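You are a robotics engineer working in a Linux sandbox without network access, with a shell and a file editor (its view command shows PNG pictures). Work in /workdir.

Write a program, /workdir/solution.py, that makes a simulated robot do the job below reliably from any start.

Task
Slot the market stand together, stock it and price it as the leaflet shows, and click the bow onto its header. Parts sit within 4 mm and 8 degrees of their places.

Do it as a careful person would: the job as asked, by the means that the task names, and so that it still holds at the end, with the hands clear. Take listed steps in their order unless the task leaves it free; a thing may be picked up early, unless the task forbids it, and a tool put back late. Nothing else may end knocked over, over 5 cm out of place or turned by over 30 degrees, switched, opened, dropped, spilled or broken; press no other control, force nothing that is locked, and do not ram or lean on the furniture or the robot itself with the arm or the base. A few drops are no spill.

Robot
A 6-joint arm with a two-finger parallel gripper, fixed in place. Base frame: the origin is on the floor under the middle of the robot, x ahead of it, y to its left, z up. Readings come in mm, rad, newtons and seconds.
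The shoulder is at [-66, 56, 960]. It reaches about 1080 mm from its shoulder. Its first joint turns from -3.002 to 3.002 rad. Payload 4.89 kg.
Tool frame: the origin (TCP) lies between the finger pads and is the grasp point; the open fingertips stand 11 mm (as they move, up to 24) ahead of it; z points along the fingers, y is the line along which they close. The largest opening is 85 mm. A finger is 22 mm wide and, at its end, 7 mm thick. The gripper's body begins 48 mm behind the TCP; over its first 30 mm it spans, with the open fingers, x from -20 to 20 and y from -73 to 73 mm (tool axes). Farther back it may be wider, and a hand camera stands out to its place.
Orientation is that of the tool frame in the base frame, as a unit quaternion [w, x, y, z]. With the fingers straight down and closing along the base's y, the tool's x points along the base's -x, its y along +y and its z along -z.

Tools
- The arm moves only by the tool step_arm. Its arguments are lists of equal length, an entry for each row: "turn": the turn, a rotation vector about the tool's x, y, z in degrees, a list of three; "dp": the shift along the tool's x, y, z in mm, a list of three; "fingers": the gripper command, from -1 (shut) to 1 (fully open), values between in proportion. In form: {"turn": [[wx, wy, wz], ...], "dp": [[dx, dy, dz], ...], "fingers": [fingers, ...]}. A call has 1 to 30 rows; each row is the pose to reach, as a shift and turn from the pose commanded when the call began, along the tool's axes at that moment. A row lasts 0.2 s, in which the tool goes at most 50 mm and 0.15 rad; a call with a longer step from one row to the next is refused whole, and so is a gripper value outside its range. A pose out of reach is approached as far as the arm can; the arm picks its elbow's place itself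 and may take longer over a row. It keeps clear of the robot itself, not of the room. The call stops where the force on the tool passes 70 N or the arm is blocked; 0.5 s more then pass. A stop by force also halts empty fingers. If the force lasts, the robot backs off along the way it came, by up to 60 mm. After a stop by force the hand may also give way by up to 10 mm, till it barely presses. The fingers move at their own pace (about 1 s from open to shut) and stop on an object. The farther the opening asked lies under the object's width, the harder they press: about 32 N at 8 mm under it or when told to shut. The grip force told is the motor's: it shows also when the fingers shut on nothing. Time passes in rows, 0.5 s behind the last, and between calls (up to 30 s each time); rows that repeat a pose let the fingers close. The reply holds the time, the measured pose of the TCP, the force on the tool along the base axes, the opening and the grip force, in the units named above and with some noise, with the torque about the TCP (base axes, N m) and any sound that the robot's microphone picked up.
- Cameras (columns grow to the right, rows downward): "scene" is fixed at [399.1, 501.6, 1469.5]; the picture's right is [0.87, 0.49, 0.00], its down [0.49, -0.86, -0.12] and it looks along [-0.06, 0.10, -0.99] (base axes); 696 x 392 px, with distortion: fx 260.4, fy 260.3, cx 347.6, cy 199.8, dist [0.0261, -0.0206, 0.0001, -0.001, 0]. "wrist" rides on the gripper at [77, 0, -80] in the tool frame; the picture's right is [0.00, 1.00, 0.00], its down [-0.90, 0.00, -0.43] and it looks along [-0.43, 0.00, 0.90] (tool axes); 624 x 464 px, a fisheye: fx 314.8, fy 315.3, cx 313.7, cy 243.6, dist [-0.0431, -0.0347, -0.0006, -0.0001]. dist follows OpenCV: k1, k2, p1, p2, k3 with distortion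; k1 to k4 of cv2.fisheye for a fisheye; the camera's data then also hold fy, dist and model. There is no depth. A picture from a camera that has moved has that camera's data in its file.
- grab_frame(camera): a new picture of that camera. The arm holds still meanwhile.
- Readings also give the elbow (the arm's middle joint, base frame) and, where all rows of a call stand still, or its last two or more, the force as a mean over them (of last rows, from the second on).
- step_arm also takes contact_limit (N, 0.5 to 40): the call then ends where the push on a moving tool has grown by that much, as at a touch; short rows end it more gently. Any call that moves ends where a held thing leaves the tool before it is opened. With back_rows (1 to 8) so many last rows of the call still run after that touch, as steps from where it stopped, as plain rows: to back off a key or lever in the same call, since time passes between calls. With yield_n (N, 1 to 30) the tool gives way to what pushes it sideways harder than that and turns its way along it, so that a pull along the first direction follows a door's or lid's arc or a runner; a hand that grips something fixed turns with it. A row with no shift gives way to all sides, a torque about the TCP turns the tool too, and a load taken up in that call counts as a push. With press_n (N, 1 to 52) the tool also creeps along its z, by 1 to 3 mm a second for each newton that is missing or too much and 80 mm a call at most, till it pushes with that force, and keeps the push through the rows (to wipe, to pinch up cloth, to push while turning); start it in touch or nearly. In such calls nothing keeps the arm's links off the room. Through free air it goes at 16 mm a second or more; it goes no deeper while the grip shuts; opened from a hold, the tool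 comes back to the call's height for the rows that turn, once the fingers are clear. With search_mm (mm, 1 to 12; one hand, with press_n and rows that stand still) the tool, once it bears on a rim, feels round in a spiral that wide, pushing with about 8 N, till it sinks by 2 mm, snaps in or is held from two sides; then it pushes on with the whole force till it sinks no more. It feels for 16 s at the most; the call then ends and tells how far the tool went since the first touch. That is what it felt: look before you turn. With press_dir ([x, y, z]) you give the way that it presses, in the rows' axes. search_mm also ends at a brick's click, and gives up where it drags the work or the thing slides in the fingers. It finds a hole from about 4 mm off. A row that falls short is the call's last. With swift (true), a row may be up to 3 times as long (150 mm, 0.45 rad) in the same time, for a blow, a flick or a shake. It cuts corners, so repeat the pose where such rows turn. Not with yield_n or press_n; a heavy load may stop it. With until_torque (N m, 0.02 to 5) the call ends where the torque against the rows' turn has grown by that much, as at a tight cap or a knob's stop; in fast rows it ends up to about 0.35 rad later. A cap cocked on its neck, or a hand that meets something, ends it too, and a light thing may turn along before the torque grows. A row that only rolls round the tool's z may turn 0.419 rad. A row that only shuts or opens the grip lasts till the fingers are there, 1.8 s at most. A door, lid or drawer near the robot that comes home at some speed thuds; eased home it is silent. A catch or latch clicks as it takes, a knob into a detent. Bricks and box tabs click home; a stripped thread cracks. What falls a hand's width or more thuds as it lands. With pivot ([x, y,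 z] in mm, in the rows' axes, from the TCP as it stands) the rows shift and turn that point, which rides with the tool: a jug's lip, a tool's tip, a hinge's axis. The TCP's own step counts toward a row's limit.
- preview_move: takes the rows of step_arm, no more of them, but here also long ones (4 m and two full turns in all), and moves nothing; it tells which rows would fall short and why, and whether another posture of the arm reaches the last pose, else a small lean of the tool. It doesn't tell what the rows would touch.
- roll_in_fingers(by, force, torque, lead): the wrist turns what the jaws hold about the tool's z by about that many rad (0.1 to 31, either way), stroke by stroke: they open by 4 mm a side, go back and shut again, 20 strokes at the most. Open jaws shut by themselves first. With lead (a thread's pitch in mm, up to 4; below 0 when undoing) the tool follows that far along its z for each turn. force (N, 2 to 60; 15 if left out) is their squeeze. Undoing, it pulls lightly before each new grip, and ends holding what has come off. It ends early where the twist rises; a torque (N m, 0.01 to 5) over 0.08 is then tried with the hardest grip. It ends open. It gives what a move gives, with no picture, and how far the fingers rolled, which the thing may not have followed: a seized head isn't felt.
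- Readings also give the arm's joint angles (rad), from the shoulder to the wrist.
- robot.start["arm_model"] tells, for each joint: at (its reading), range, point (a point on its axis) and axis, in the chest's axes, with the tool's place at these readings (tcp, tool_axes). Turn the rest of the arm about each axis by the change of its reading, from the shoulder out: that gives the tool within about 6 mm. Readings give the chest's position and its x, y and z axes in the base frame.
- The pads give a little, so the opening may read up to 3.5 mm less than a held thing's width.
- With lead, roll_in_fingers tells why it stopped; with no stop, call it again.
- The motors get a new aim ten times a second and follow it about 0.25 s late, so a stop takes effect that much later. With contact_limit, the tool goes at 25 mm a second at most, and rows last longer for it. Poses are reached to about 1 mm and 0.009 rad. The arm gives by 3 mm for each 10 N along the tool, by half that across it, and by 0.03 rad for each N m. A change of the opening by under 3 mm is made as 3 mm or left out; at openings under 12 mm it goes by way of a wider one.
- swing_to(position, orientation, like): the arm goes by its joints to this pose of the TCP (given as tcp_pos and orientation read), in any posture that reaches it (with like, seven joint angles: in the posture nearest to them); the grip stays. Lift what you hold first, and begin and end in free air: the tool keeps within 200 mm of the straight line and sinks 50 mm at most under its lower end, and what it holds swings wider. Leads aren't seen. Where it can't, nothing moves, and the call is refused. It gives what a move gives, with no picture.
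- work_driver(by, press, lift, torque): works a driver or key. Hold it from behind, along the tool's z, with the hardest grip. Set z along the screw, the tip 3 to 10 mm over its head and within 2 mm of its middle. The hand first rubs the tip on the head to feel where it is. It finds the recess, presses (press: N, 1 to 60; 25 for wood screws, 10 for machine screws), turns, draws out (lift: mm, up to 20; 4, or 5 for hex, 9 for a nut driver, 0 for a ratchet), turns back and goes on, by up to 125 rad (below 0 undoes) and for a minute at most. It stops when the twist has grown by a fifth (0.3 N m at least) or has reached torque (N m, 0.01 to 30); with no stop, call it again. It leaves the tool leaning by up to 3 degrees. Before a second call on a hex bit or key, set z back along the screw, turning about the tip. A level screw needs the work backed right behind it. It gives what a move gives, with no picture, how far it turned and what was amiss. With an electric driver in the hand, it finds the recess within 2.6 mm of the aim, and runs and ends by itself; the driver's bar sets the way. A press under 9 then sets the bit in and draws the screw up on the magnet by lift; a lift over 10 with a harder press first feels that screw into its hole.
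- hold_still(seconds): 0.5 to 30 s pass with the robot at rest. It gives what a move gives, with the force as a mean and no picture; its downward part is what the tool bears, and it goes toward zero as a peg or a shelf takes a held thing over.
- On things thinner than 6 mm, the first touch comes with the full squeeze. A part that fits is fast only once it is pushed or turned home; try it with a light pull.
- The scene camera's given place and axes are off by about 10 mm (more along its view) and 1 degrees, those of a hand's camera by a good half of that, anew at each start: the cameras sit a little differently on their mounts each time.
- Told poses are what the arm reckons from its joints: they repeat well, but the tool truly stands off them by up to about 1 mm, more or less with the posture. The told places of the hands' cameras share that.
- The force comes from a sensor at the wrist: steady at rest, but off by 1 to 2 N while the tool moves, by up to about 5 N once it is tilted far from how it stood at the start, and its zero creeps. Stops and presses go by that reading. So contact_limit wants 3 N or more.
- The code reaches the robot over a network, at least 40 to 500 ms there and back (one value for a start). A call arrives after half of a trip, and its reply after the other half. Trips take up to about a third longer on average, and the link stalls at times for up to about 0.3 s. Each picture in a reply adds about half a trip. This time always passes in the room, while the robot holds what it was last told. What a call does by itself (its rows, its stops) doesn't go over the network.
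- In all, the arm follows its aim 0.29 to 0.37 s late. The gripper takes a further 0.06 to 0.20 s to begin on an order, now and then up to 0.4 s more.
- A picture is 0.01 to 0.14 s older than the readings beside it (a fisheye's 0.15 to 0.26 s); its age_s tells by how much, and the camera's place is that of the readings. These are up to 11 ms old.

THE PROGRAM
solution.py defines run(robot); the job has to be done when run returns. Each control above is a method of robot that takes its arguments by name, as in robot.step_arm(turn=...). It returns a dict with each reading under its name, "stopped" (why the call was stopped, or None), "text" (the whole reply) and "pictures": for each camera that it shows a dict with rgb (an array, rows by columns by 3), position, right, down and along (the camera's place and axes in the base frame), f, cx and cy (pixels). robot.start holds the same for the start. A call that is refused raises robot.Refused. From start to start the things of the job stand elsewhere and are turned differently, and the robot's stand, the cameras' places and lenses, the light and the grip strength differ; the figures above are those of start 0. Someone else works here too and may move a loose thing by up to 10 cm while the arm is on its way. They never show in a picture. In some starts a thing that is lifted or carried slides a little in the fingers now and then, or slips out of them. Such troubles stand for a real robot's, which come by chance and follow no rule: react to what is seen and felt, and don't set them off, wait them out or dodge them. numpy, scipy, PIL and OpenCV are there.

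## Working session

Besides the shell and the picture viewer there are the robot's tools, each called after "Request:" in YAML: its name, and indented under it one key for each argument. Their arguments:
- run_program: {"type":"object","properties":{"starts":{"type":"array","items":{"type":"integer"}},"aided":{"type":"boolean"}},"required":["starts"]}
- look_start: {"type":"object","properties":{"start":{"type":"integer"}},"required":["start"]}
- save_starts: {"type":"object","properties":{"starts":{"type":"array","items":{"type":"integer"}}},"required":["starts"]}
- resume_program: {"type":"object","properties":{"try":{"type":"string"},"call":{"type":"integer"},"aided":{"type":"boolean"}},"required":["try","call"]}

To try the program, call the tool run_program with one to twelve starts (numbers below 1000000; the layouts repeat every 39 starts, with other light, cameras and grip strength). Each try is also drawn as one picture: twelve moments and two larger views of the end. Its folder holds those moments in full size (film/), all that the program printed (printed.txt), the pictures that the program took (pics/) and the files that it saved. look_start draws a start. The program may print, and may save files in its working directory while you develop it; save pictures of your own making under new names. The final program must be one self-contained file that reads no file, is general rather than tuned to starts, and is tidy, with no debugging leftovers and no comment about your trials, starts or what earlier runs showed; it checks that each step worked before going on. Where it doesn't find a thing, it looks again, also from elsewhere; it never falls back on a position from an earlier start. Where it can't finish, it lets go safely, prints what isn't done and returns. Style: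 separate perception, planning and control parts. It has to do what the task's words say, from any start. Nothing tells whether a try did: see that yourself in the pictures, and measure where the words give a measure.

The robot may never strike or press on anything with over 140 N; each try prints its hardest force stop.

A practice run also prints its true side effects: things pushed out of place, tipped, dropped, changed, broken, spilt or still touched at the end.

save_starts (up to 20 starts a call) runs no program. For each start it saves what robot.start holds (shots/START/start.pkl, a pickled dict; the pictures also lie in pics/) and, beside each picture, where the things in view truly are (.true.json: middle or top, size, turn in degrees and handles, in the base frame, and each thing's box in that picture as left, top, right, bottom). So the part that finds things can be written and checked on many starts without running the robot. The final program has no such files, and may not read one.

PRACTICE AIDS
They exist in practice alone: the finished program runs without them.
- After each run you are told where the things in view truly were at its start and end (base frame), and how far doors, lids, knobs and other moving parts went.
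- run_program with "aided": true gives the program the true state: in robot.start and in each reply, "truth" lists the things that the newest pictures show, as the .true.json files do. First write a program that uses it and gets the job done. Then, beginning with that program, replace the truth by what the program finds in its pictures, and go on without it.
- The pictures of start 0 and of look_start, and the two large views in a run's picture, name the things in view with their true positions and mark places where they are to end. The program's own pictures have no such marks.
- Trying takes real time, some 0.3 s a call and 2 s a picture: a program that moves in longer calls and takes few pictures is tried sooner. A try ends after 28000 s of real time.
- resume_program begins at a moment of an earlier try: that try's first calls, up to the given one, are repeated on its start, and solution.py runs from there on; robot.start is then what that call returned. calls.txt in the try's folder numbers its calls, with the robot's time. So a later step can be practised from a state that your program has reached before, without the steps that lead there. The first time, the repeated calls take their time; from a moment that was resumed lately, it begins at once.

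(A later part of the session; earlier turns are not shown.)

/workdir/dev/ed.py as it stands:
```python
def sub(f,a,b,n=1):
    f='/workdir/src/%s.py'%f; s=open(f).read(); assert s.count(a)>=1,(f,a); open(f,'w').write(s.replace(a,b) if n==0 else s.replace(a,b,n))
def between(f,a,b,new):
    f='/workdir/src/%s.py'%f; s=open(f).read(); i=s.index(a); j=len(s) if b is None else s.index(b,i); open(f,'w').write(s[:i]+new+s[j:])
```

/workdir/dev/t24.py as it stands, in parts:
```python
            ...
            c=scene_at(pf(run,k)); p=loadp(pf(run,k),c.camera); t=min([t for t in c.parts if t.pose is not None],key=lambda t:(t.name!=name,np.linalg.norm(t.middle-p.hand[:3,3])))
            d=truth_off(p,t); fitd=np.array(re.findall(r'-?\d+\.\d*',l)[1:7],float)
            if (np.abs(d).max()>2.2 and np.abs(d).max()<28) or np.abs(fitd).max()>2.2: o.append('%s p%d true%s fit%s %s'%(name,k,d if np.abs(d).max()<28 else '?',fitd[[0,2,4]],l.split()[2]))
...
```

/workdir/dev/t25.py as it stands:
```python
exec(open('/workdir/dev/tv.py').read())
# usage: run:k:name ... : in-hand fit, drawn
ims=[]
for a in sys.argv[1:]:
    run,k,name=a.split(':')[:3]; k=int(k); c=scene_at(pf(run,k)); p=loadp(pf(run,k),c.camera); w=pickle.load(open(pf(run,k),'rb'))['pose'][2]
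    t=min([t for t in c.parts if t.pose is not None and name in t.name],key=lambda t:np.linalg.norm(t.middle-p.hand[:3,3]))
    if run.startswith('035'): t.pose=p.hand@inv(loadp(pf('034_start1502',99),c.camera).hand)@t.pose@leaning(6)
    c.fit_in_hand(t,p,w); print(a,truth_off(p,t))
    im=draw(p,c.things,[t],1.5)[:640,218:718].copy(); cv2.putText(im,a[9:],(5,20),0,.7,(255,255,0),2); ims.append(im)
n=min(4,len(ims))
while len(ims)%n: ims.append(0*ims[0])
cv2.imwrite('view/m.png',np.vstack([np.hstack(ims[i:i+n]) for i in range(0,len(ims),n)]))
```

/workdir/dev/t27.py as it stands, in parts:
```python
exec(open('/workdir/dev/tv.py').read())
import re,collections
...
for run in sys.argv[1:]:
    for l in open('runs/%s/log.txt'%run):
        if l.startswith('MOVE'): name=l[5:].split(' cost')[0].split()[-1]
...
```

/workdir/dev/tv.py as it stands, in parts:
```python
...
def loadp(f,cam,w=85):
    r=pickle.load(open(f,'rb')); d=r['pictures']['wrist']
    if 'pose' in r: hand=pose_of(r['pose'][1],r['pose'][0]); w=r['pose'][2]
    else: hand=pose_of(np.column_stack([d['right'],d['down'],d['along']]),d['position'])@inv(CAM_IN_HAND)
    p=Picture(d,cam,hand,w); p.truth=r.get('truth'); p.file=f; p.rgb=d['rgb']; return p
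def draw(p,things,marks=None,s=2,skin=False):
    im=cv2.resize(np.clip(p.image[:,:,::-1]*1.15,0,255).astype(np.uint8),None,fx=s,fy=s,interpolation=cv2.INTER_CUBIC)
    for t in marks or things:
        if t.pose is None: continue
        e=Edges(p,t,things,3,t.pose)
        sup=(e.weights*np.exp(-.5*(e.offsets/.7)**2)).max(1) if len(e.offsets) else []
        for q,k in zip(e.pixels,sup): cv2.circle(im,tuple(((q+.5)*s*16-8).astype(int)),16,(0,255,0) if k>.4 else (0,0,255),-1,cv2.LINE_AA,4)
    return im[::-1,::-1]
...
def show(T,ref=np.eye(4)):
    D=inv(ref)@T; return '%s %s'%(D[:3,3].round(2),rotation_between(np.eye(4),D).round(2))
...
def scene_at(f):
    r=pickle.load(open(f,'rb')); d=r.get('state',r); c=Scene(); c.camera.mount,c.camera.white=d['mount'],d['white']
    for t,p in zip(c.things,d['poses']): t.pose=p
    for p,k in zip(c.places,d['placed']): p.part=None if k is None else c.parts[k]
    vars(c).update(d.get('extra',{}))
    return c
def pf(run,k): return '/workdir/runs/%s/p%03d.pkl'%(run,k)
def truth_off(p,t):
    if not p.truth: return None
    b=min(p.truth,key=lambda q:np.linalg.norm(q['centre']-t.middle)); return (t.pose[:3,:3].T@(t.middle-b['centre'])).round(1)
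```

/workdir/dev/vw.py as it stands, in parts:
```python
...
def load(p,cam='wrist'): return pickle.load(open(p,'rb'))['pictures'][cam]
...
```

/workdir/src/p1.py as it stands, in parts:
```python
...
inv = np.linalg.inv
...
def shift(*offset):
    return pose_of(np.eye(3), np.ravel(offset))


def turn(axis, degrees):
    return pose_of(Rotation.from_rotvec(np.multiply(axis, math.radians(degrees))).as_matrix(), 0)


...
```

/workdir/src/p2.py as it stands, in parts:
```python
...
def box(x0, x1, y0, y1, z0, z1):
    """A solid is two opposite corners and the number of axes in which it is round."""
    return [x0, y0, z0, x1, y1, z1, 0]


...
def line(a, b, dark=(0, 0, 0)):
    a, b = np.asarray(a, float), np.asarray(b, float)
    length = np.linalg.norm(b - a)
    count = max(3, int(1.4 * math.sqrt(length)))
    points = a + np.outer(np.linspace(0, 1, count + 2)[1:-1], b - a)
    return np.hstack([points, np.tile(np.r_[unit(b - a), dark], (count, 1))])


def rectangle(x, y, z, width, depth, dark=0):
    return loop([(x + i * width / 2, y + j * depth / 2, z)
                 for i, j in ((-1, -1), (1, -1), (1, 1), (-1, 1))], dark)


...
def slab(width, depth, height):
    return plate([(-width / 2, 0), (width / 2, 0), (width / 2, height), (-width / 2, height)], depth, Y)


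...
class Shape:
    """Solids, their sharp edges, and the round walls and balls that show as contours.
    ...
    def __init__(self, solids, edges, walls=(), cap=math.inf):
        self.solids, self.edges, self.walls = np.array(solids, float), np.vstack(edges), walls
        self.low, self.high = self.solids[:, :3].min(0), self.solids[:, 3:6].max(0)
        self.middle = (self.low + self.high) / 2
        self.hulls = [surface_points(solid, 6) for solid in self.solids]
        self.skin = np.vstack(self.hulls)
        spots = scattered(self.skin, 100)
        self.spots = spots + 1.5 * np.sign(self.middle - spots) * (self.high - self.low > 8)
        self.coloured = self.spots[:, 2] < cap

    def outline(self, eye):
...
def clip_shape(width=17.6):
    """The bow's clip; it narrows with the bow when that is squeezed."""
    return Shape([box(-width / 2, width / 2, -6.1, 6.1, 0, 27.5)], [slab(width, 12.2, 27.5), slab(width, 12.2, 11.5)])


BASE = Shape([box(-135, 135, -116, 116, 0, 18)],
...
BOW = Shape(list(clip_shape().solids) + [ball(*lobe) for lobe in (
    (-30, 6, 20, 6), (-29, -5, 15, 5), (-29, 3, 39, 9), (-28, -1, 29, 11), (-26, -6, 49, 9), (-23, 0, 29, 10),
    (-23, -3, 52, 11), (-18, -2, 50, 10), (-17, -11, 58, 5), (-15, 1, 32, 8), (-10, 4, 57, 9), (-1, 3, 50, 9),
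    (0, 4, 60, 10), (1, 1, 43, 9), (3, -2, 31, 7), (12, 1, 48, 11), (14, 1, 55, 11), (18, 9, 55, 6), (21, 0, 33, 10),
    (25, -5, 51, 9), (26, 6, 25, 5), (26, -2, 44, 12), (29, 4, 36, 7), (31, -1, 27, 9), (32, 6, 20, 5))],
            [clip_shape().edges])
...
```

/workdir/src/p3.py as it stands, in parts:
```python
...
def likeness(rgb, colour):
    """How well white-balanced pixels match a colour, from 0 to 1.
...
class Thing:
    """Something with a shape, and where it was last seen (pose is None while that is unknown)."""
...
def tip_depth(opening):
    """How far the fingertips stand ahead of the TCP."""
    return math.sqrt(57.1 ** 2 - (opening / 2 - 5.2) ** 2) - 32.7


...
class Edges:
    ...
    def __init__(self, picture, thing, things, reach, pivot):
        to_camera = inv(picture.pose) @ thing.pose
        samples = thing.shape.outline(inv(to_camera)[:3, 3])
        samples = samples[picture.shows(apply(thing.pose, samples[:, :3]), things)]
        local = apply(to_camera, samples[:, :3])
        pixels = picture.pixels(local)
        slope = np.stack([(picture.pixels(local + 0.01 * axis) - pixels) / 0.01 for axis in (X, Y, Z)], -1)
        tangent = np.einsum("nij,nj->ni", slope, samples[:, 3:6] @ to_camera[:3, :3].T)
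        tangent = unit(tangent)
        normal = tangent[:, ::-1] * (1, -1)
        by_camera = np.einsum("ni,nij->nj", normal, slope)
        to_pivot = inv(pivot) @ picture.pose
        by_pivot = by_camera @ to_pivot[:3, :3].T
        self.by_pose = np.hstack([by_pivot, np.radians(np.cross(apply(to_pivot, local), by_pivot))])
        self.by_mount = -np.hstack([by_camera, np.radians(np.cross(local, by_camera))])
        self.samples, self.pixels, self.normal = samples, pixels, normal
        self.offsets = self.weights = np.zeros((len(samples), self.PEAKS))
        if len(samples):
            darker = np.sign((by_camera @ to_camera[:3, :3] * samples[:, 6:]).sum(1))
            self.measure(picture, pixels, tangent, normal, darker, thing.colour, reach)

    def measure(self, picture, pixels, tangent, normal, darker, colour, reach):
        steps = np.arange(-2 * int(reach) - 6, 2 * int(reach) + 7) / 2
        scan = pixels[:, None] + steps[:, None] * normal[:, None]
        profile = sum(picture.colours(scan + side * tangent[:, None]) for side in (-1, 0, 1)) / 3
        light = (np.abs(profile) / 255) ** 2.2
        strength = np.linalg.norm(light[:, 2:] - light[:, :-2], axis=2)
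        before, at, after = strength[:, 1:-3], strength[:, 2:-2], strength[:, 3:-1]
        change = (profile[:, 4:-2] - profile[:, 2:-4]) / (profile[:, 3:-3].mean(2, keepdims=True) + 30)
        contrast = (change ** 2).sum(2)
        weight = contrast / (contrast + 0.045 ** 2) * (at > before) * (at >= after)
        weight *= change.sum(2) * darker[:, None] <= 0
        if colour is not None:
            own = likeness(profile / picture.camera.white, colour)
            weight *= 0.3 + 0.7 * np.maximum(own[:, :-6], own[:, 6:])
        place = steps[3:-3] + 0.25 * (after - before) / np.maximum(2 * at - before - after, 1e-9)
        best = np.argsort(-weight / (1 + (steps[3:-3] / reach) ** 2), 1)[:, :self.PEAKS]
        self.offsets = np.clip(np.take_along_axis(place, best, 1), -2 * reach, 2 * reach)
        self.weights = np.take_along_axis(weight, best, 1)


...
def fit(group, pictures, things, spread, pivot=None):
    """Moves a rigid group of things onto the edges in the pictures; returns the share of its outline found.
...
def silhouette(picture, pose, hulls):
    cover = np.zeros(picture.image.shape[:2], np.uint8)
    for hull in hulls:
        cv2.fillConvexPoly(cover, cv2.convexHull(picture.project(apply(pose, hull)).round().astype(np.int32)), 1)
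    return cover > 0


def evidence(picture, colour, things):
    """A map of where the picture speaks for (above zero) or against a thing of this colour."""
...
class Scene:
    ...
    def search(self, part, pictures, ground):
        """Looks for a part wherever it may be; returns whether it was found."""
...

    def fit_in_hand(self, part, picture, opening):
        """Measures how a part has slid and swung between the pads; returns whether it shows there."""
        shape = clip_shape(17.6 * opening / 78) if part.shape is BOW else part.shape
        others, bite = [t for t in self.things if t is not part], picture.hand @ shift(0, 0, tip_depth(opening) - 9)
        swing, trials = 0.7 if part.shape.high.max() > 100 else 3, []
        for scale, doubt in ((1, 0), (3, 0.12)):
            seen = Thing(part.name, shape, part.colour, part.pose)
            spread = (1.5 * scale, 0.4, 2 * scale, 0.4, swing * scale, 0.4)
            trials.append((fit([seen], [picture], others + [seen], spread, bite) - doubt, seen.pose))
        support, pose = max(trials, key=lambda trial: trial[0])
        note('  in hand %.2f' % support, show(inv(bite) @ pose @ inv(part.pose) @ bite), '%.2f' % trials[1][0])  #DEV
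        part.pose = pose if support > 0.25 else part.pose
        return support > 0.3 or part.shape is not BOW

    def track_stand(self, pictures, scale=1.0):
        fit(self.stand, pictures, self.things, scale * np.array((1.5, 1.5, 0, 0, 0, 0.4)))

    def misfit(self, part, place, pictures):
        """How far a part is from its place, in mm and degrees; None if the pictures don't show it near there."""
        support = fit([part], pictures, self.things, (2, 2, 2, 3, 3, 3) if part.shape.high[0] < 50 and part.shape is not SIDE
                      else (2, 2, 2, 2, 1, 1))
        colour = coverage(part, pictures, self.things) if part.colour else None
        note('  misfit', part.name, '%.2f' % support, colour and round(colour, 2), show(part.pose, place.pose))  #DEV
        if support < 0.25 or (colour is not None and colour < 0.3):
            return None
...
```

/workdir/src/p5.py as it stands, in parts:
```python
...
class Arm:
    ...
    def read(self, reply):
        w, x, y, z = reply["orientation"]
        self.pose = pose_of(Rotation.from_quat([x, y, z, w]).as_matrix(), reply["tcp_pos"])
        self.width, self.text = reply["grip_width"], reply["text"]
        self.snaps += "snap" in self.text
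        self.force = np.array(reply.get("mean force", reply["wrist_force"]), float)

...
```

```bash
cd /workdir && grep -n -A3 -B3 "in hand 0.18" runs/034_start1551/log.txt; grep -n -E "pic|in hand|MOVE|seat" runs/034_start1351/log.txt | awk '/MOVE bow/{f=1} f' | grep -A1 pic | grep -v '^--' | tr -s ' ' | cut -c1-90 | head -40
```

```text
305-  confirm pink lotion 0.38 0.72 [ 0.  -0.1  0. ] [ 0.  0. -0.]
306-  gripped pink lotion 39.9 [-0.1  0.8 -0.1] [-0.2 -0.1  0.2]
307-   pic 89 call 489 t 725.0
308:  in hand 0.18 [-0.3 -0.1 -1. ] [ 0.  -0.1 -0. ] 0.05
309-  confirm back shelf 0.37 None [0.  0.1 0. ] [0. 0. 0.]
310-  place moved [-0.1 -0.  -0. ] [0. 0. 0.]
311-  seat 0 left 1.2 [-0.5 -0.6  1.3]
385: pic 98 call 578 t 893.3
387: pic 99 call 582 t 897.7
391: pic 100 call 590 t 919.1
392: in hand 0.32 [ 5.7 -0.1 -13.7] [ 0. 4.3 -0.1] 0.32
398: pic 101 call 599 t 931.3
399: in hand 0.48 [ 1.4 0.1 -0.5] [0. 0. 0.] 0.38
410: pic 102 call 617 t 957.9
411: in hand 0.35 [-1. 0. -0.6] [ 0. -0.3 0. ] 0.27
417: pic 103 call 626 t 970.0
418: in hand 0.34 [-0.2 0. -0.4] [-0. -0.4 0. ] 0.25
427: pic 104 call 642 t 992.6
428: in hand 0.37 [-1.1 0.2 -0.8] [0.1 2.2 0.1] 0.28
435: pic 105 call 652 t 1006.7
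436: in hand 0.37 [ 1.4 -0.2 0.4] [-0.1 -2. -0.2] 0.26
448: pic 106 call 673 t 1048.4
449: pic 107 call 677 t 1053.3
450: pic 108 call 681 t 1059.7
452: pic 109 call 685 t 1067.5
453: pic 110 call 689 t 1072.6
454: pic 111 call 693 t 1081.3
456:MOVE bow cost 6.2 [ 0. -4. 37.] 0.0 85 [ 66. -24. 20.]
457: pic 112 call 698 t 1094.3
459: pic 113 call 702 t 1098.4
463: pic 114 call 710 t 1117.2
464: in hand 0.74 [1. 0. 2.] [-0. 1. 0.1] 0.68
470: pic 115 call 719 t 1129.3
471: in hand 0.75 [-0.5 0.2 0.4] [-0.1 0.1 0.2] 0.67
480: pic 116 call 735 t 1152.2
481: in hand 0.76 [ 0.2 -0.3 1.1] [ 0.1 0.2 -0.1] 0.67
487: pic 117 call 744 t 1164.3
488: in hand 0.78 [-0.4 -0.1 0.2] [-0. 0.2 0. ] 0.67
497: pic 118 call 760 t 1187.2
498: in hand 0.80 [-0.3 0.3 0.3] [-0.1 0. 0.2] 0.69
504: pic 119 call 769 t 1199.4
505: in hand 0.83 [ 0.1 -0.2 0.5] [ 0. 0.1 -0.1] 0.71
511: pic 120 call 779 t 1213.1
```

```bash
cd /workdir && cat > dev/t28.py <<'E'
exec(open('/workdir/dev/tv.py').read())
import re
note=lambda *a:None
for run in sys.argv[1:]:
    L=open('runs/%s/log.txt'%run).read().split('\n'); o=[]
    for i,l in enumerate(L):
        if l.startswith('MOVE'): name=l[5:].split(' cost')[0]; first=True
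        if 'in hand' in l and first and re.search('fizzer|candle|lotion|bow',name):
            first=False; k=[int(m.split()[1]) for m in L[i-3:i] if m.startswith('   pic')][-1]
            c=scene_at(pf(run,k)); p=loadp(pf(run,k),c.camera); t=[t for t in c.parts if t.name==name][0]
            w=pickle.load(open(pf(run,k),'rb'))['pose'][2]
            others=[x for x in c.things if x is not t]; bite=p.hand@shift(0,0,tip_depth(w)-9)
            votes=evidence(p,t.colour,others)
            hulls=t.shape.hulls if t.shape is not BOW else [h*(w/78,1,1) for h in t.shape.hulls]
            hulls=[h for h in hulls if h[:,2].mean()<52 or t.shape is BOW]
            ex=lambda pose: votes[silhouette(p,pose,hulls)].sum()
            G=[(s,a) for s in (0,6,12,18) for a in range(-48,49,8)]
            t0=time.time(); E=[ex(shift(-s*Z)@bite@turn(Y,a)@inv(bite)@t.pose) for s,a in G]
            b=int(np.argmax(E)); e0=E[G.index((0,0))]
            o.append('%s%d %s %.2f %.2f'%(name[:2]+name[-3:],k,G[b],E[b]/max(e0,1),e0/silhouette(p,t.pose,hulls).sum()))
    print(run[4:],' | '.join(o),'%.1fs'%(time.time()-t0))
E
python dev/t28.py $(ls runs | grep 034)
```

```text
start1201 pizer34 (0, 24) 1.06 0.64 | blzer38 (0, 40) 1.02 0.63 | yezer42 (0, 16) 1.02 0.59 | grdle46 (12, -16) 1.01 0.23 | ordle50 (0, -8) 1.00 0.48 | pudle54 (0, 0) 1.00 0.56 | blion58 (6, 32) 1.05 0.24 | piion62 (0, 32) 1.04 0.24 | grion66 (18, 32) 1.27 0.11 0.0s
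start1220 pizer52 (0, 32) 1.03 0.64 | blzer56 (0, 32) 1.04 0.65 | yezer60 (0, 32) 1.05 0.63 | grdle64 (18, -16) 1.01 0.19 | ordle68 (0, 0) 1.00 0.34 | pudle72 (0, -8) 1.00 0.56 | blion76 (18, 24) 1.18 0.12 | piion80 (0, 8) 1.01 0.30 | grion84 (6, 48) 1.08 0.19 | bobow112 (0, -8) 1.00 0.66 0.1s
start1270 pizer38 (0, 48) 1.03 0.63 | blzer42 (0, 32) 1.08 0.63 | yezer46 (0, 40) 1.04 0.63 | grdle50 (18, -8) 1.01 0.22 | ordle54 (0, -8) 1.00 0.48 | pudle58 (6, -8) 1.01 0.27 | blion62 (6, 48) 1.11 0.18 | piion66 (0, 8) 1.02 0.32 | grion70 (0, 48) 1.06 0.25 | bobow94 (0, 0) 1.00 0.23 0.1s
start1315 pizer38 (0, 32) 1.05 0.64 | blzer42 (0, 8) 1.02 0.59 | yezer46 (0, 8) 1.01 0.58 | grdle50 (18, -16) 1.00 0.21 | ordle54 (0, 0) 1.00 0.48 | pudle58 (0, 0) 1.00 0.48 | blion71 (12, 48) 1.12 0.20 | piion75 (0, 40) 1.04 0.28 | grion79 (0, 0) 1.00 0.38 | bobow99 (0, 0) 1.00 0.30 0.1s
start1351 pizer48 (0, 32) 1.07 0.64 | blzer52 (0, 16) 1.02 0.61 | yezer56 (0, 8) 1.02 0.59 | grdle60 (18, -16) 1.01 0.21 | ordle64 (0, 8) 1.00 0.17 | pudle68 (0, 16) 1.00 0.25 | blion72 (18, 24) 1.16 0.13 | piion76 (0, 40) 1.06 0.23 | grion80 (0, 48) 1.05 0.22 | bobow100 (0, 16) 1.00 0.59 | bobow114 (0, 8) 1.01 0.61 0.1s
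start1401 pizer41 (0, 40) 1.06 0.64 | blzer45 (0, 16) 1.03 0.60 | yezer49 (0, 40) 1.06 0.64 | grdle53 (0, 48) 1.01 0.21 | ordle57 (0, -8) 1.00 0.37 | pudle61 (0, 0) 1.00 0.57 | blion65 (18, 16) 1.07 0.17 | piion69 (0, 24) 1.04 0.26 | grion73 (0, 40) 1.04 0.24 | bobow93 (0, -24) 1.02 0.57 0.1s
start1442 pizer68 (0, 40) 1.04 0.63 | blzer72 (0, 24) 1.01 0.62 | yezer76 (0, 16) 1.01 0.58 | grdle80 (6, -8) 1.00 0.35 | ordle84 (0, -8) 1.00 0.48 | pudle88 (0, 0) 1.00 0.56 | blion92 (0, 16) 1.02 0.40 | piion96 (0, 8) 1.02 0.40 | grion107 (0, 24) 1.02 0.32 | bobow131 (0, -8) 1.01 0.67 0.1s
start1452 pizer45 (0, 40) 1.05 0.64 | blzer49 (0, 32) 1.05 0.64 | yezer53 (0, 32) 1.05 0.63 | grdle57 (12, -16) 1.00 0.27 | ordle61 (0, -8) 1.00 0.47 | pudle65 (0, 0) 1.00 0.58 | blion76 (18, 24) 1.18 0.15 | piion80 (0, 16) 1.02 0.36 | grion84 (0, 8) 1.01 0.33 | bobow109 (0, 8) 1.01 0.35 0.1s
start1502 pizer52 (0, 32) 1.04 0.63 | blzer56 (0, 8) 1.01 0.59 | yezer60 (0, 16) 1.01 0.57 | grdle64 (0, 24) 1.00 0.24 | ordle68 (0, -8) 1.00 0.47 | pudle72 (0, 0) 1.00 0.56 | blion76 (12, 48) 1.11 0.25 | piion80 (0, 40) 1.01 0.43 | grion84 (0, 0) 1.00 0.40 0.0s
start1551 pizer45 (0, 40) 1.03 0.63 | blzer49 (0, 16) 1.02 0.58 | yezer60 (0, 8) 1.01 0.56 | grdle64 (18, -16) 1.01 0.21 | ordle68 (0, -8) 1.00 0.46 | pudle72 (0, 40) 1.00 0.27 | blion85 (12, 48) 1.10 0.21 | piion89 (18, 48) 2.06 0.19 | grion114 (0, 0) 1.00 0.39 0.0s
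```

```bash
cd /workdir && python dev/t25.py 034_start1551:89:"pink lotion" 034_start1551:85:"blue lotion" 034_start1351:100:bow 034_start1351:114:bow
```

```text
  in hand 0.18 [-0.29 -0.14 -1.03] [ 0.02 -0.11 -0.  ] 0.05
034_start1551:89:pink lotion [-8.3  5.7 11.2]
  in hand 0.44 [ 0.17  0.   -0.24] [-0.01  0.18 -0.  ] 0.34
034_start1551:85:blue lotion [-1.6  0.7  0.1]
  in hand 0.32 [  5.75  -0.09 -13.75] [ 0.03  4.32 -0.06] 0.32
034_start1351:100:bow [  2.7 -19.5  69.9]
  in hand 0.74 [0.96 0.03 1.98] [-0.03  1.01  0.07] 0.68
034_start1351:114:bow [-2.4  1.5 75.2]
```

View /workdir/view/m.png

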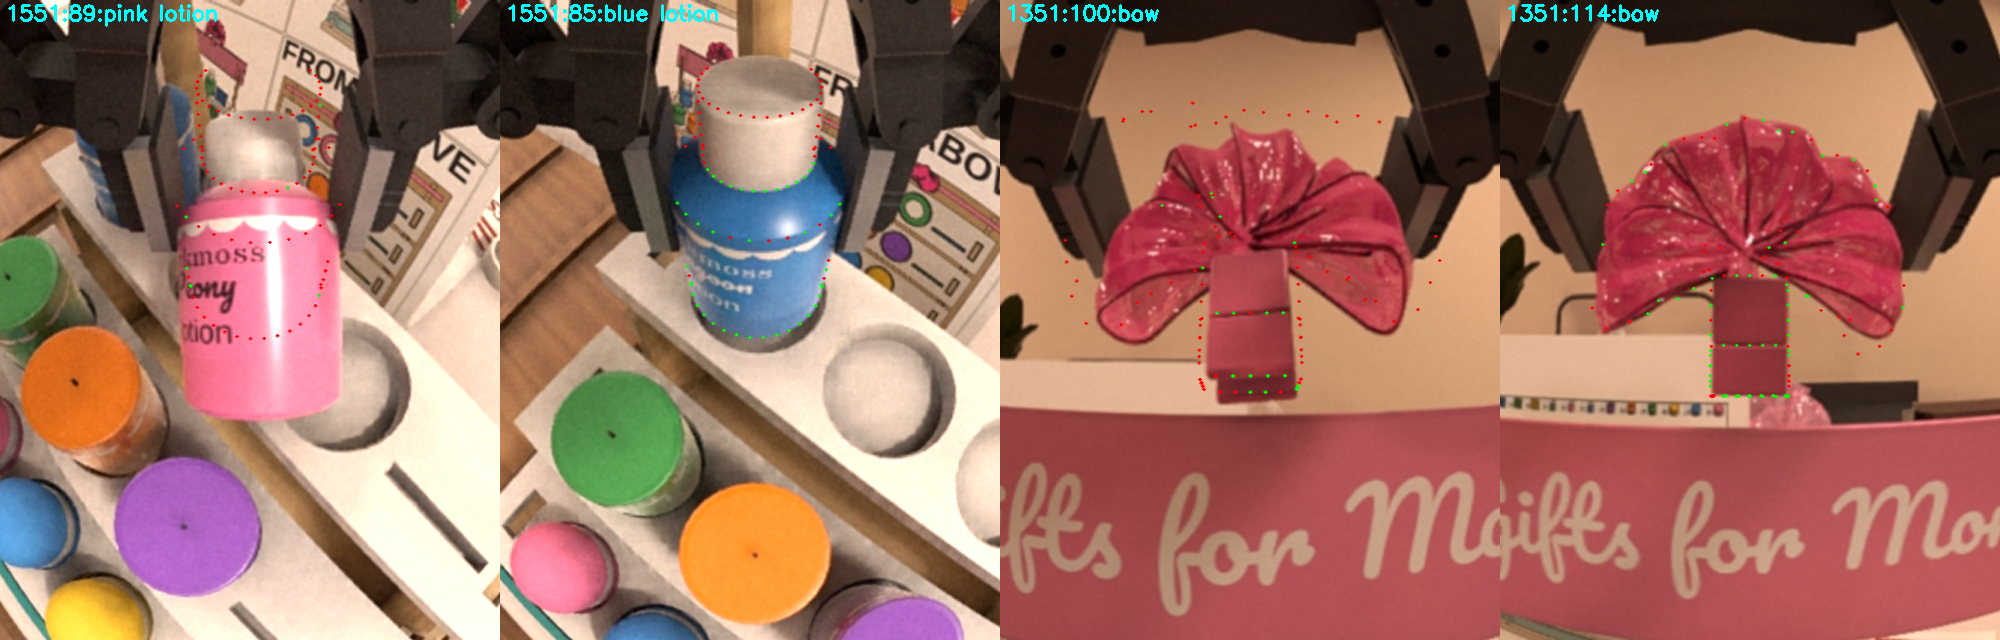

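```bash
cd /workdir && cat > /tmp/e.py <<'E'
exec(open('/workdir/dev/ed.py').read())
sub('p2',"""    return Shape([box(-width / 2, width / 2, -6.1, 6.1, 0, 27.5)], [slab(width, 12.2, 27.5), slab(width, 12.2, 11.5)])""",
"""    return Shape([box(-width / 2, width / 2, -6.1, 6.1, 0, 27.5)],
                 [slab(width, 12.2, 27.5), rectangle(0, 0, 11.5, width, 12.2)]
                 + [line((-width / 2, y, 0), (width / 2, y, 0)) for y in (-3.1, 3.1)])""")
sub('p2',"""        self.coloured = self.spots[:, 2] < cap
""","""        self.cap, self.coloured = cap, self.spots[:, 2] < cap
""")
sub('p3',"self.measure(picture, pixels, tangent, normal, darker, thing.colour, reach)","self.measure(picture, pixels, tangent, normal, darker, thing, reach)")
sub('p3',"def measure(self, picture, pixels, tangent, normal, darker, colour, reach):","def measure(self, picture, pixels, tangent, normal, darker, thing, reach):")
sub('p3',"""        if colour is not None:
            own = likeness(profile / picture.camera.white, colour)
""","""        if thing.colour:
            own = likeness(profile / picture.camera.white, thing.colour)
            own[self.samples[:, 2] > thing.shape.cap + 1] = 1
""")
between('p3',"    def fit_in_hand(","    def track_stand(",'''    def fit_in_hand(self, part, picture, opening):
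        """Measures how a part has slid and swung between the pads; returns whether it shows there.

        Poses far from the expected one are tried only if that fits badly, and have to fit clearly better.
        """
        shape = clip_shape(17.6 * opening / 78) if part.shape is BOW else part.shape
        others, bite = [t for t in self.things if t is not part], picture.hand @ shift(0, 0, tip_depth(opening) - 9)
        swing = 0.7 if part.shape.high.max() > 100 else 3

        def trial(slide, swung, scale, doubt):
            seen = Thing(part.name, shape, part.colour, shift(-slide * Z) @ bite @ turn(Y, swung) @ inv(bite) @ part.pose)
            spread = (1.5 * scale, 0.4, 2 * scale, 0.4, swing * scale, 0.4)
            return fit([seen], [picture], others + [seen], spread, bite) - doubt, seen.pose

        trials = [trial(0, 0, 1, 0), trial(0, 0, 3, 0.12)]
        if max(support for support, _ in trials) < 0.55:
            swings = range(-48, 49, 12) if part.shape.walls or part.shape is BOW else (-2 * swing, 0, 2 * swing)
            trials += [trial(slide, swung, 1.7, 0.15) for slide in (0, 8, 16) for swung in swings]
        support, pose = max(trials, key=lambda trial: trial[0])
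        note('  in hand %.2f' % support, show(inv(bite) @ pose @ inv(part.pose) @ bite), '%.2f %.2f' % (trials[0][0], max([t[0] for t in trials[2:]] + [0])))  #DEV
        part.pose = pose if support > 0.25 else part.pose
        return support > 0.25

''')
E
python /tmp/e.py; cat > dev/t28.py <<'E'
exec(open('/workdir/dev/tv.py').read())
import re
out=[]
note=lambda *a:out.append(re.sub(r'\s+',' ',' '.join(map(str,a))))
for run in sys.argv[1:]:
    L=open('runs/%s/log.txt'%run).read().split('\n'); o=[]
    for i,l in enumerate(L):
        if l.startswith('MOVE'): name=l[5:].split(' cost')[0]; first=True
        if 'in hand' in l and first:
            first=False; k=[int(m.split()[1]) for m in L[i-3:i] if m.startswith('   pic')][-1]
            c=scene_at(pf(run,k)); p=loadp(pf(run,k),c.camera); t=min([t for t in c.parts if t.pose is not None],key=lambda t:(t.name!=name,np.linalg.norm(t.middle-p.hand[:3,3])))
            w=pickle.load(open(pf(run,k),'rb'))['pose'][2]; b=truth_off(p,t); t0=time.time()
            c.fit_in_hand(t,p,w); v=np.array(re.findall(r'-?\d+\.\d*',out[-1]),float); a=truth_off(p,t)
            if v[-1]>0 or np.abs(v[1:7]).max()>3: print(run[9:],name,k,'s%.2f n%.2f g%.2f'%(v[0],v[-2],v[-1]),v[[1,3,5]].round(1),*((b,a) if name!='bow' else ()),'%.1fs'%(time.time()-t0))
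E
python dev/t28.py 034_start1351 034_start1551 034_start1401 034_start1315
```

```text
1351 back shelf 40 s0.38 n0.38 g0.23 [-0.1  0.4  0.1] [ 1.  -0.2 -0.6] [ 0.9 -0.1 -1. ] 0.2s
1351 front shelf 44 s0.49 n0.49 g0.34 [-0.2 -0.4 -0. ] [ 0.4  0.2 -0.1] [0.3 0.3 0.3] 0.3s
1351 pink fizzer 48 s0.61 n0.61 g0.00 [ 1.6 -1.3  3.4] [ 3.4  1.6 -0.3] [2.5 0.1 1.1] 0.0s
1351 blue fizzer 52 s0.54 n0.54 g0.43 [ 1.6 -1.8  1.5] [ 2.2  2.7 -0.1] [1.8 0.6 1.3] 0.3s
1351 green candle 60 s0.53 n0.53 g0.53 [-0.5  0.5 -0.9] [ 1.   1.7 -0.1] [ 0.6  2.3 -0.5] 0.3s
1351 orange candle 64 s0.34 n0.34 g0.21 [-0.5 -0.1 -1.4] [0.3 1.4 0.1] [0.1 2.  0.3] 0.3s
1351 purple candle 68 s0.52 n0.52 g0.39 [-0.5 -0.1 -1.4] [0.8 0.2 0.1] [0.5 0.9 0.4] 0.3s
1351 blue lotion 72 s0.51 n0.51 g0.36 [0.1 0.2 0.4] [35.9 60.9 53. ] [36.4 60.7 52.9] 0.5s
1351 pink lotion 76 s0.49 n0.49 g0.36 [ 0.1 -0.5  0.2] [-23.3   0.7  51. ] [-23.    0.6  51.6] 0.5s
1351 green lotion 80 s0.47 n0.47 g0.32 [ 0.3 -0.4  0. ] [28.3  0.6 50.5] [28.7  0.6 51. ] 0.5s
1351 bow 100 s0.36 n0.36 g0.36 [ 6.6  1.9 -5.4] 0.3s
1551 back shelf 41 s0.31 n0.31 g0.20 [ 0.8  1.8 -0.4] [-1.2  0.8  0.3] [-1.   0.6 -1.4] 0.3s
1551 green candle 64 s0.55 n0.55 g0.54 [-0.3  0.6 -1. ] [-1.4  1.8  0. ] [-1.8  2.3 -0.6] 0.3s
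1551 orange candle 68 s0.34 n0.34 g0.30 [-0.3  1.6 -0.4] [-0.2  0.7  1.8] [-0.2  1.2  0.2] 0.3s
1551 blue lotion 85 s0.53 n0.53 g0.41 [ 0.6 -1.  -0.1] [-1.7  0.8 -0.1] [-1.3  0.4  0.9] 0.5s
1551 pink lotion 89 s0.27 n0.27 g0.26 [-0.2 -1.3  0.3] [-8.3  5.7 11.2] [-8.3  6.  12.6] 0.5s
1551 green lotion 114 s0.38 n0.38 g0.28 [-0.9 -0.  -1.3] [12.4 22.9 51.4] [12.3 24.9 51.1] 0.5s
1401 back shelf 37 s0.42 n0.42 g0.28 [0.4 0.4 0. ] [0.7 0.  0. ] [ 1.1  0.2 -0.4] 0.2s
1401 pink fizzer 41 s0.56 n0.56 g0.00 [ 1.6 -1.5  3.3] [ 1.9  2.2 -0.4] [1.1 0.7 1.2] 0.0s
1401 green candle 53 s0.50 n0.50 g0.50 [ 1.5 16.4  8.9] [-0.5 -0.2 -0. ] [ -2.5   3.2 -15.6] 0.3s
1401 orange candle 57 s0.39 n0.39 g0.26 [-0.3  0.3 -0.8] [ 0.1  0.1 -0.5] [-0.   0.6 -0.8] 0.3s
1401 purple candle 61 s0.55 n0.55 g0.39 [-0.7  0.4 -0.1] [0.5 0.3 0.2] [ 1.   0.8 -0.2] 0.3s
1401 blue lotion 65 s0.52 n0.52 g0.37 [-0.  -0.7 -0.3] [34.1 60.4 53.9] [34.1 60.8 54.4] 0.5s
1401 pink lotion 69 s0.46 n0.46 g0.32 [-0.  -0.1  0.1] [-25.4  -0.4  49.4] [-25.3  -0.3  49.6] 0.4s
1401 green lotion 73 s0.47 n0.47 g0.33 [-0.4  0.2  0.1] [26.9  1.  50.3] [26.9  1.4 50.1] 0.5s
1401 header 89 s0.76 n0.72 g0.00 [ 0.   3.8 -0.8] [ 1.1  0.2 -0.1] [ 1.   0.1 -3.9] 0.0s
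1315 front shelf 30 s0.42 n0.42 g0.28 [-0.7 -0.6 -0.1] [ 0.5 -0.4 -0.1] [-0.2 -0.4  0.5] 0.3s
1315 middle shelf 34 s0.38 n0.38 g0.23 [-0.1 -1.6 -0.1] [-0.7 -0.3  0. ] [-0.6 -0.1  1.7] 0.3s
1315 green candle 50 s0.54 n0.51 g0.54 [ 0.4 16.4  8.2] [-0.9  0.2  0.1] [ -3.6   4.2 -15.1] 0.3s
1315 orange candle 54 s0.46 n0.46 g0.32 [-0.8  0.  -0.4] [-0.9 -1.2 -0. ] [-0.4 -0.5 -0. ] 0.3s
1315 purple candle 58 s0.50 n0.50 g0.38 [-0.9  0.1 -0.9] [-0.  -1.1 -0.4] [-1.  -0.6 -0.5] 0.3s
1315 blue lotion 71 s0.51 n0.51 g0.37 [0.3 0.5 0. ] [33.4 58.9 52.5] [33.5 58.6 52. ] 0.5s
1315 pink lotion 75 s0.48 n0.48 g0.34 [-0.5  0.3  0.1] [-26.7  -2.   49.8] [-27.1  -2.   49.5] 0.5s
1315 green lotion 79 s0.42 n0.42 g0.29 [-0.5 -0.8 -2. ] [25.4  0.5 50.2] [27.4  1.5 50.2] 0.4s
1315 green card 87 s0.48 n0.48 g0.40 [ 0.2 -0.2  0. ] [-0.1 -0.6 -0.8] [-0.3 -0.8 -0.6] 0.1s
1315 header 95 s0.63 n0.63 g0.00 [-0.   4.3 -0.6] [-0.3 -0.2 -0.1] [-0.4 -0.5 -4.4] 0.0s
```

```bash
cd /workdir && cat > /tmp/e.py <<'E'
exec(open('/workdir/dev/ed.py').read())
between('p3',"        swing = 0.7 if part.shape.high.max() > 100 else 3","        support, pose = max(trials, key=lambda trial: trial[0])\n        note('  in hand",'''        swing, firm = (0.7 if part.shape.high.max() > 100 else 3), (1.2 if part.shape is BOW else 0.4)

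        def trial(slide, swung, scale, doubt):
            seen = Thing(part.name, shape, part.colour, bite @ turn(Y, swung) @ inv(bite) @ shift(-slide * Z) @ part.pose)
            spread = (1.5 * scale, firm, 2 * scale, firm, swing * scale, firm)
            return fit([seen], [picture], others + [seen], spread, bite) - doubt, seen.pose

        trials = [trial(0, 0, 1, 0), trial(0, 0, 3, 0.12)]
        if trials[0][0] < (0.55 if part.shape is BOW else 0.4):
            swings = range(-48, 49, 12) if part.shape.walls or part.shape is BOW else (-2 * swing, 0, 2 * swing)
            trials += [trial(slide, swung, 1.7, 0.2) for slide in (0, 8, 16) for swung in swings]
''')
E
python /tmp/e.py; python dev/t25.py 034_start1551:89:"pink lotion" 034_start1351:100:bow  034_start1351:101:bow 034_start1351:114:bow; ls runs/035_start1502; cat runs/035_start1502/log.txt | head -30
```

```text
  in hand 0.27 [-0.21 -0.19 -1.28] [-0.    0.34 -0.  ] 0.27 0.22
034_start1551:89:pink lotion [-8.3  6.  12.6]
  in hand 0.44 [ 7.13 -1.6  -0.05] [-0.1  -5.77 -0.51] 0.35 0.35
034_start1351:100:bow [ 4.7  6.4 67.3]
  in hand 0.44 [ 3.7   0.26 -0.35] [  0.06 -10.49   0.23] 0.38 0.44
034_start1351:101:bow [ 1.7 11.  67.1]
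  in hand 0.76 [ 1.06 -0.07  1.7 ] [-0.09  0.94  0.18] 0.76 0.00
034_start1351:114:bow [-2.3  1.7 75.2]
calls.txt
film
film.png
log.txt
p000.pkl
p001.pkl
p002.pkl
p003.pkl
p004.pkl
p005.pkl
p006.pkl
pics
printed.txt
s0602.pkl
solution.py
steps.txt
   pic 0 call 584 t 882.7
   pic 1 call 587 t 885.3
[ 1.8  1.7 -0.1]
   pic 2 call 590 t 887.8
[ 1.5  2.2 -0. ]
   pic 3 call 593 t 890.4
[ 1.4  1.5 -0.4]
   pic 4 call 596 t 893.0
[ 0.7  1.2 -0.7]
   pic 5 call 599 t 895.5
[ 1.   1.9 -0.5]
   pic 6 call 602 t 898.0
[0.9 1.2 0.7]
```

View /workdir/view/m.png

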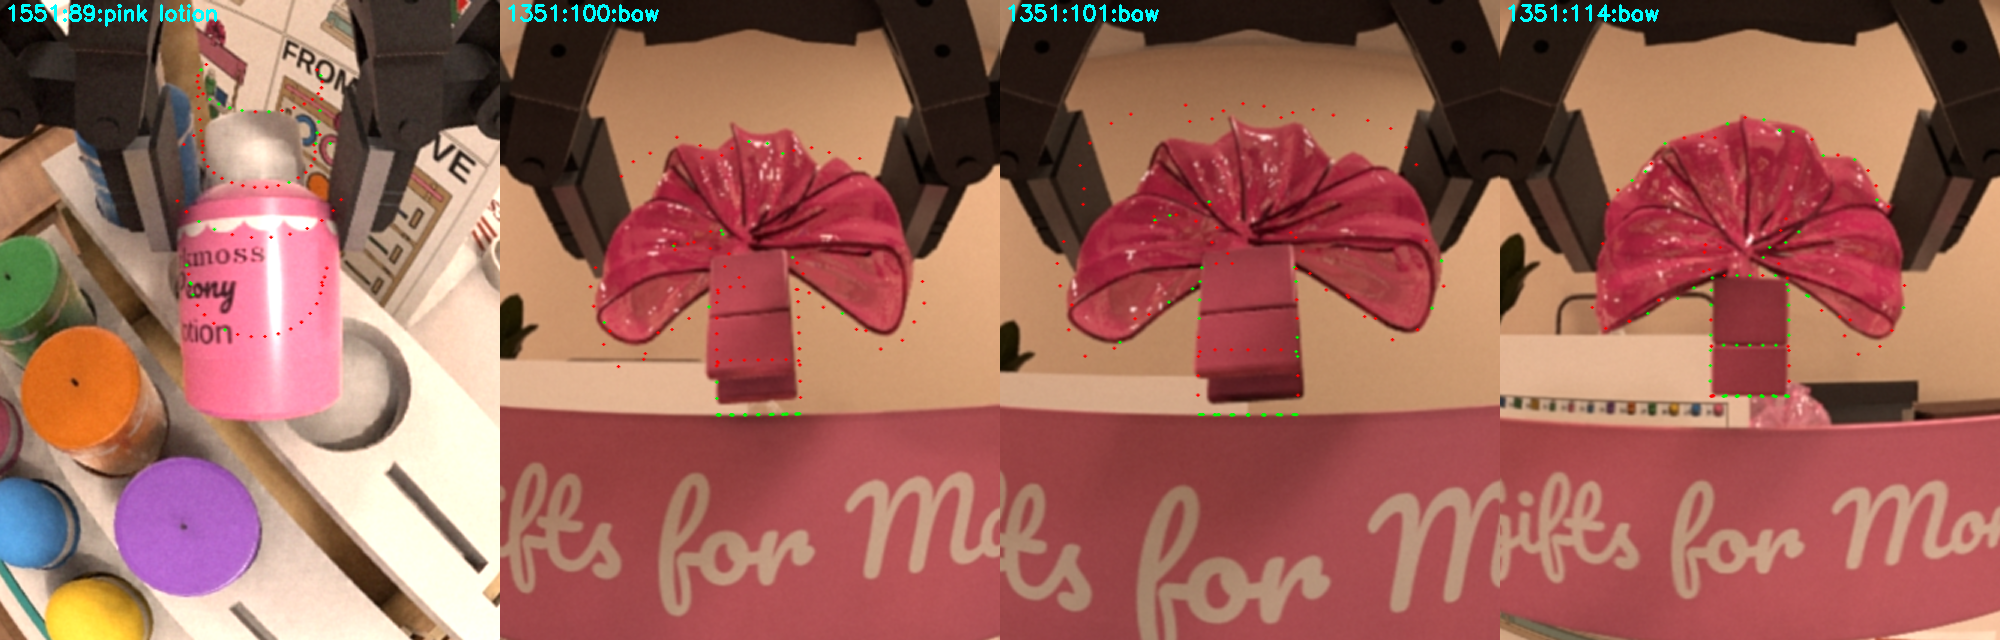

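```bash
cd /workdir && cat > /tmp/e.py <<'E'
exec(open('/workdir/dev/ed.py').read())
sub('p2',"""    return Shape([box(-width / 2, width / 2, -6.1, 6.1, 0, 27.5)],
                 [slab(width, 12.2, 27.5), rectangle(0, 0, 11.5, width, 12.2)]
                 + [line((-width / 2, y, 0), (width / 2, y, 0)) for y in (-3.1, 3.1)])""",
"""    return Shape([box(-width / 2, width / 2, -6.1, 6.1, 0, 27.5)],
                 [slab(width, 12.2, 27.5), rectangle(0, 0, 11.5, width, 12.2)])""")
E
python /tmp/e.py; cat > dev/t29.py <<'E'
exec(open('/workdir/dev/tv.py').read())
ims=[]
for a in sys.argv[1:]:
    run,k,name=a.split(':')[:3]; k=int(k); c=scene_at(pf(run,k)); p=loadp(pf(run,k),c.camera); w=pickle.load(open(pf(run,k),'rb'))['pose'][2]
    t=min([t for t in c.parts if t.pose is not None and name in t.name],key=lambda t:np.linalg.norm(t.middle-p.hand[:3,3]))
    shape=clip_shape(17.6*w/78) if t.shape is BOW else t.shape
    others=[x for x in c.things if x is not t]; bite=p.hand@shift(0,0,tip_depth(w)-9); R=[]; t0=time.time()
    print(show(t.pose,bite))
    for x,z,s in itertools.product((-14,-7,0,7,14),(-7,0,7,14,21),range(-60,61,12)):
        seen=Thing(t.name,shape,t.colour,bite@shift(x,0,z)@turn(Y,s)@inv(bite)@t.pose)
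        R.append((fit([seen],[p],others+[seen],(3,1,3,2,5,2),bite),seen,(x,z,s)))
    R.sort(key=lambda r:-r[0]); print(time.time()-t0)
    for r in R[:6]: print('%.2f'%r[0],r[2],show(inv(bite)@r[1].pose@inv(t.pose)@bite))
    for r in (R[0],R[5]):
        im=draw(p,others+[r[1]],[r[1]],1.5)[:540,268:668].copy(); ims.append(im)
cv2.imwrite('view/m.png',np.hstack(ims))
E
python dev/t29.py 034_start1551:89:"pink lotion" 034_start1351:100:bow
```

```text
[ 0.18  0.   36.04] [169.12 -61.55  -0.12]
4.538683176040649
0.47 (7, 7, 60) [ 8.49 -0.5  11.14] [ 1.05 62.7  -0.58]
0.47 (7, 14, 60) [ 8.19 -0.53 11.53] [ 1.06 62.73 -0.42]
0.46 (7, 14, 48) [ 7.86  0.43 14.13] [-0.08 46.23 -0.15]
0.45 (14, 14, 48) [ 8.47  0.36 13.46] [ 0.06 45.82 -0.05]
0.44 (14, 14, 60) [ 8.07  0.11 13.26] [ 0.54 53.45 -0.37]
0.43 (0, 14, 60) [ 4.08 -0.32 15.12] [ 0.28 60.3   0.09]
[37.26 -0.    8.2 ] [ 76.57 -76.57 -64.27]
2.6952171325683594
0.64 (7, 21, -60) [ 8.18 -3.69 20.  ] [  4.47 -57.15  -4.59]
0.64 (7, 21, 60) [15.99 -1.28 22.36] [ 4.11 70.46 -0.94]
0.61 (-7, -7, 60) [-5.36 -0.04 -5.24] [-0.51 63.47  0.81]
0.61 (7, 7, -24) [ 7.38 -1.76  7.11] [  1.44 -19.38  -3.85]
0.60 (-7, 7, 60) [-8.38 -0.04  6.41] [ 0.03 63.18 -0.25]
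0.60 (7, 21, -48) [ 5.67 -3.81 22.03] [  4.6  -52.11  -4.49]
```

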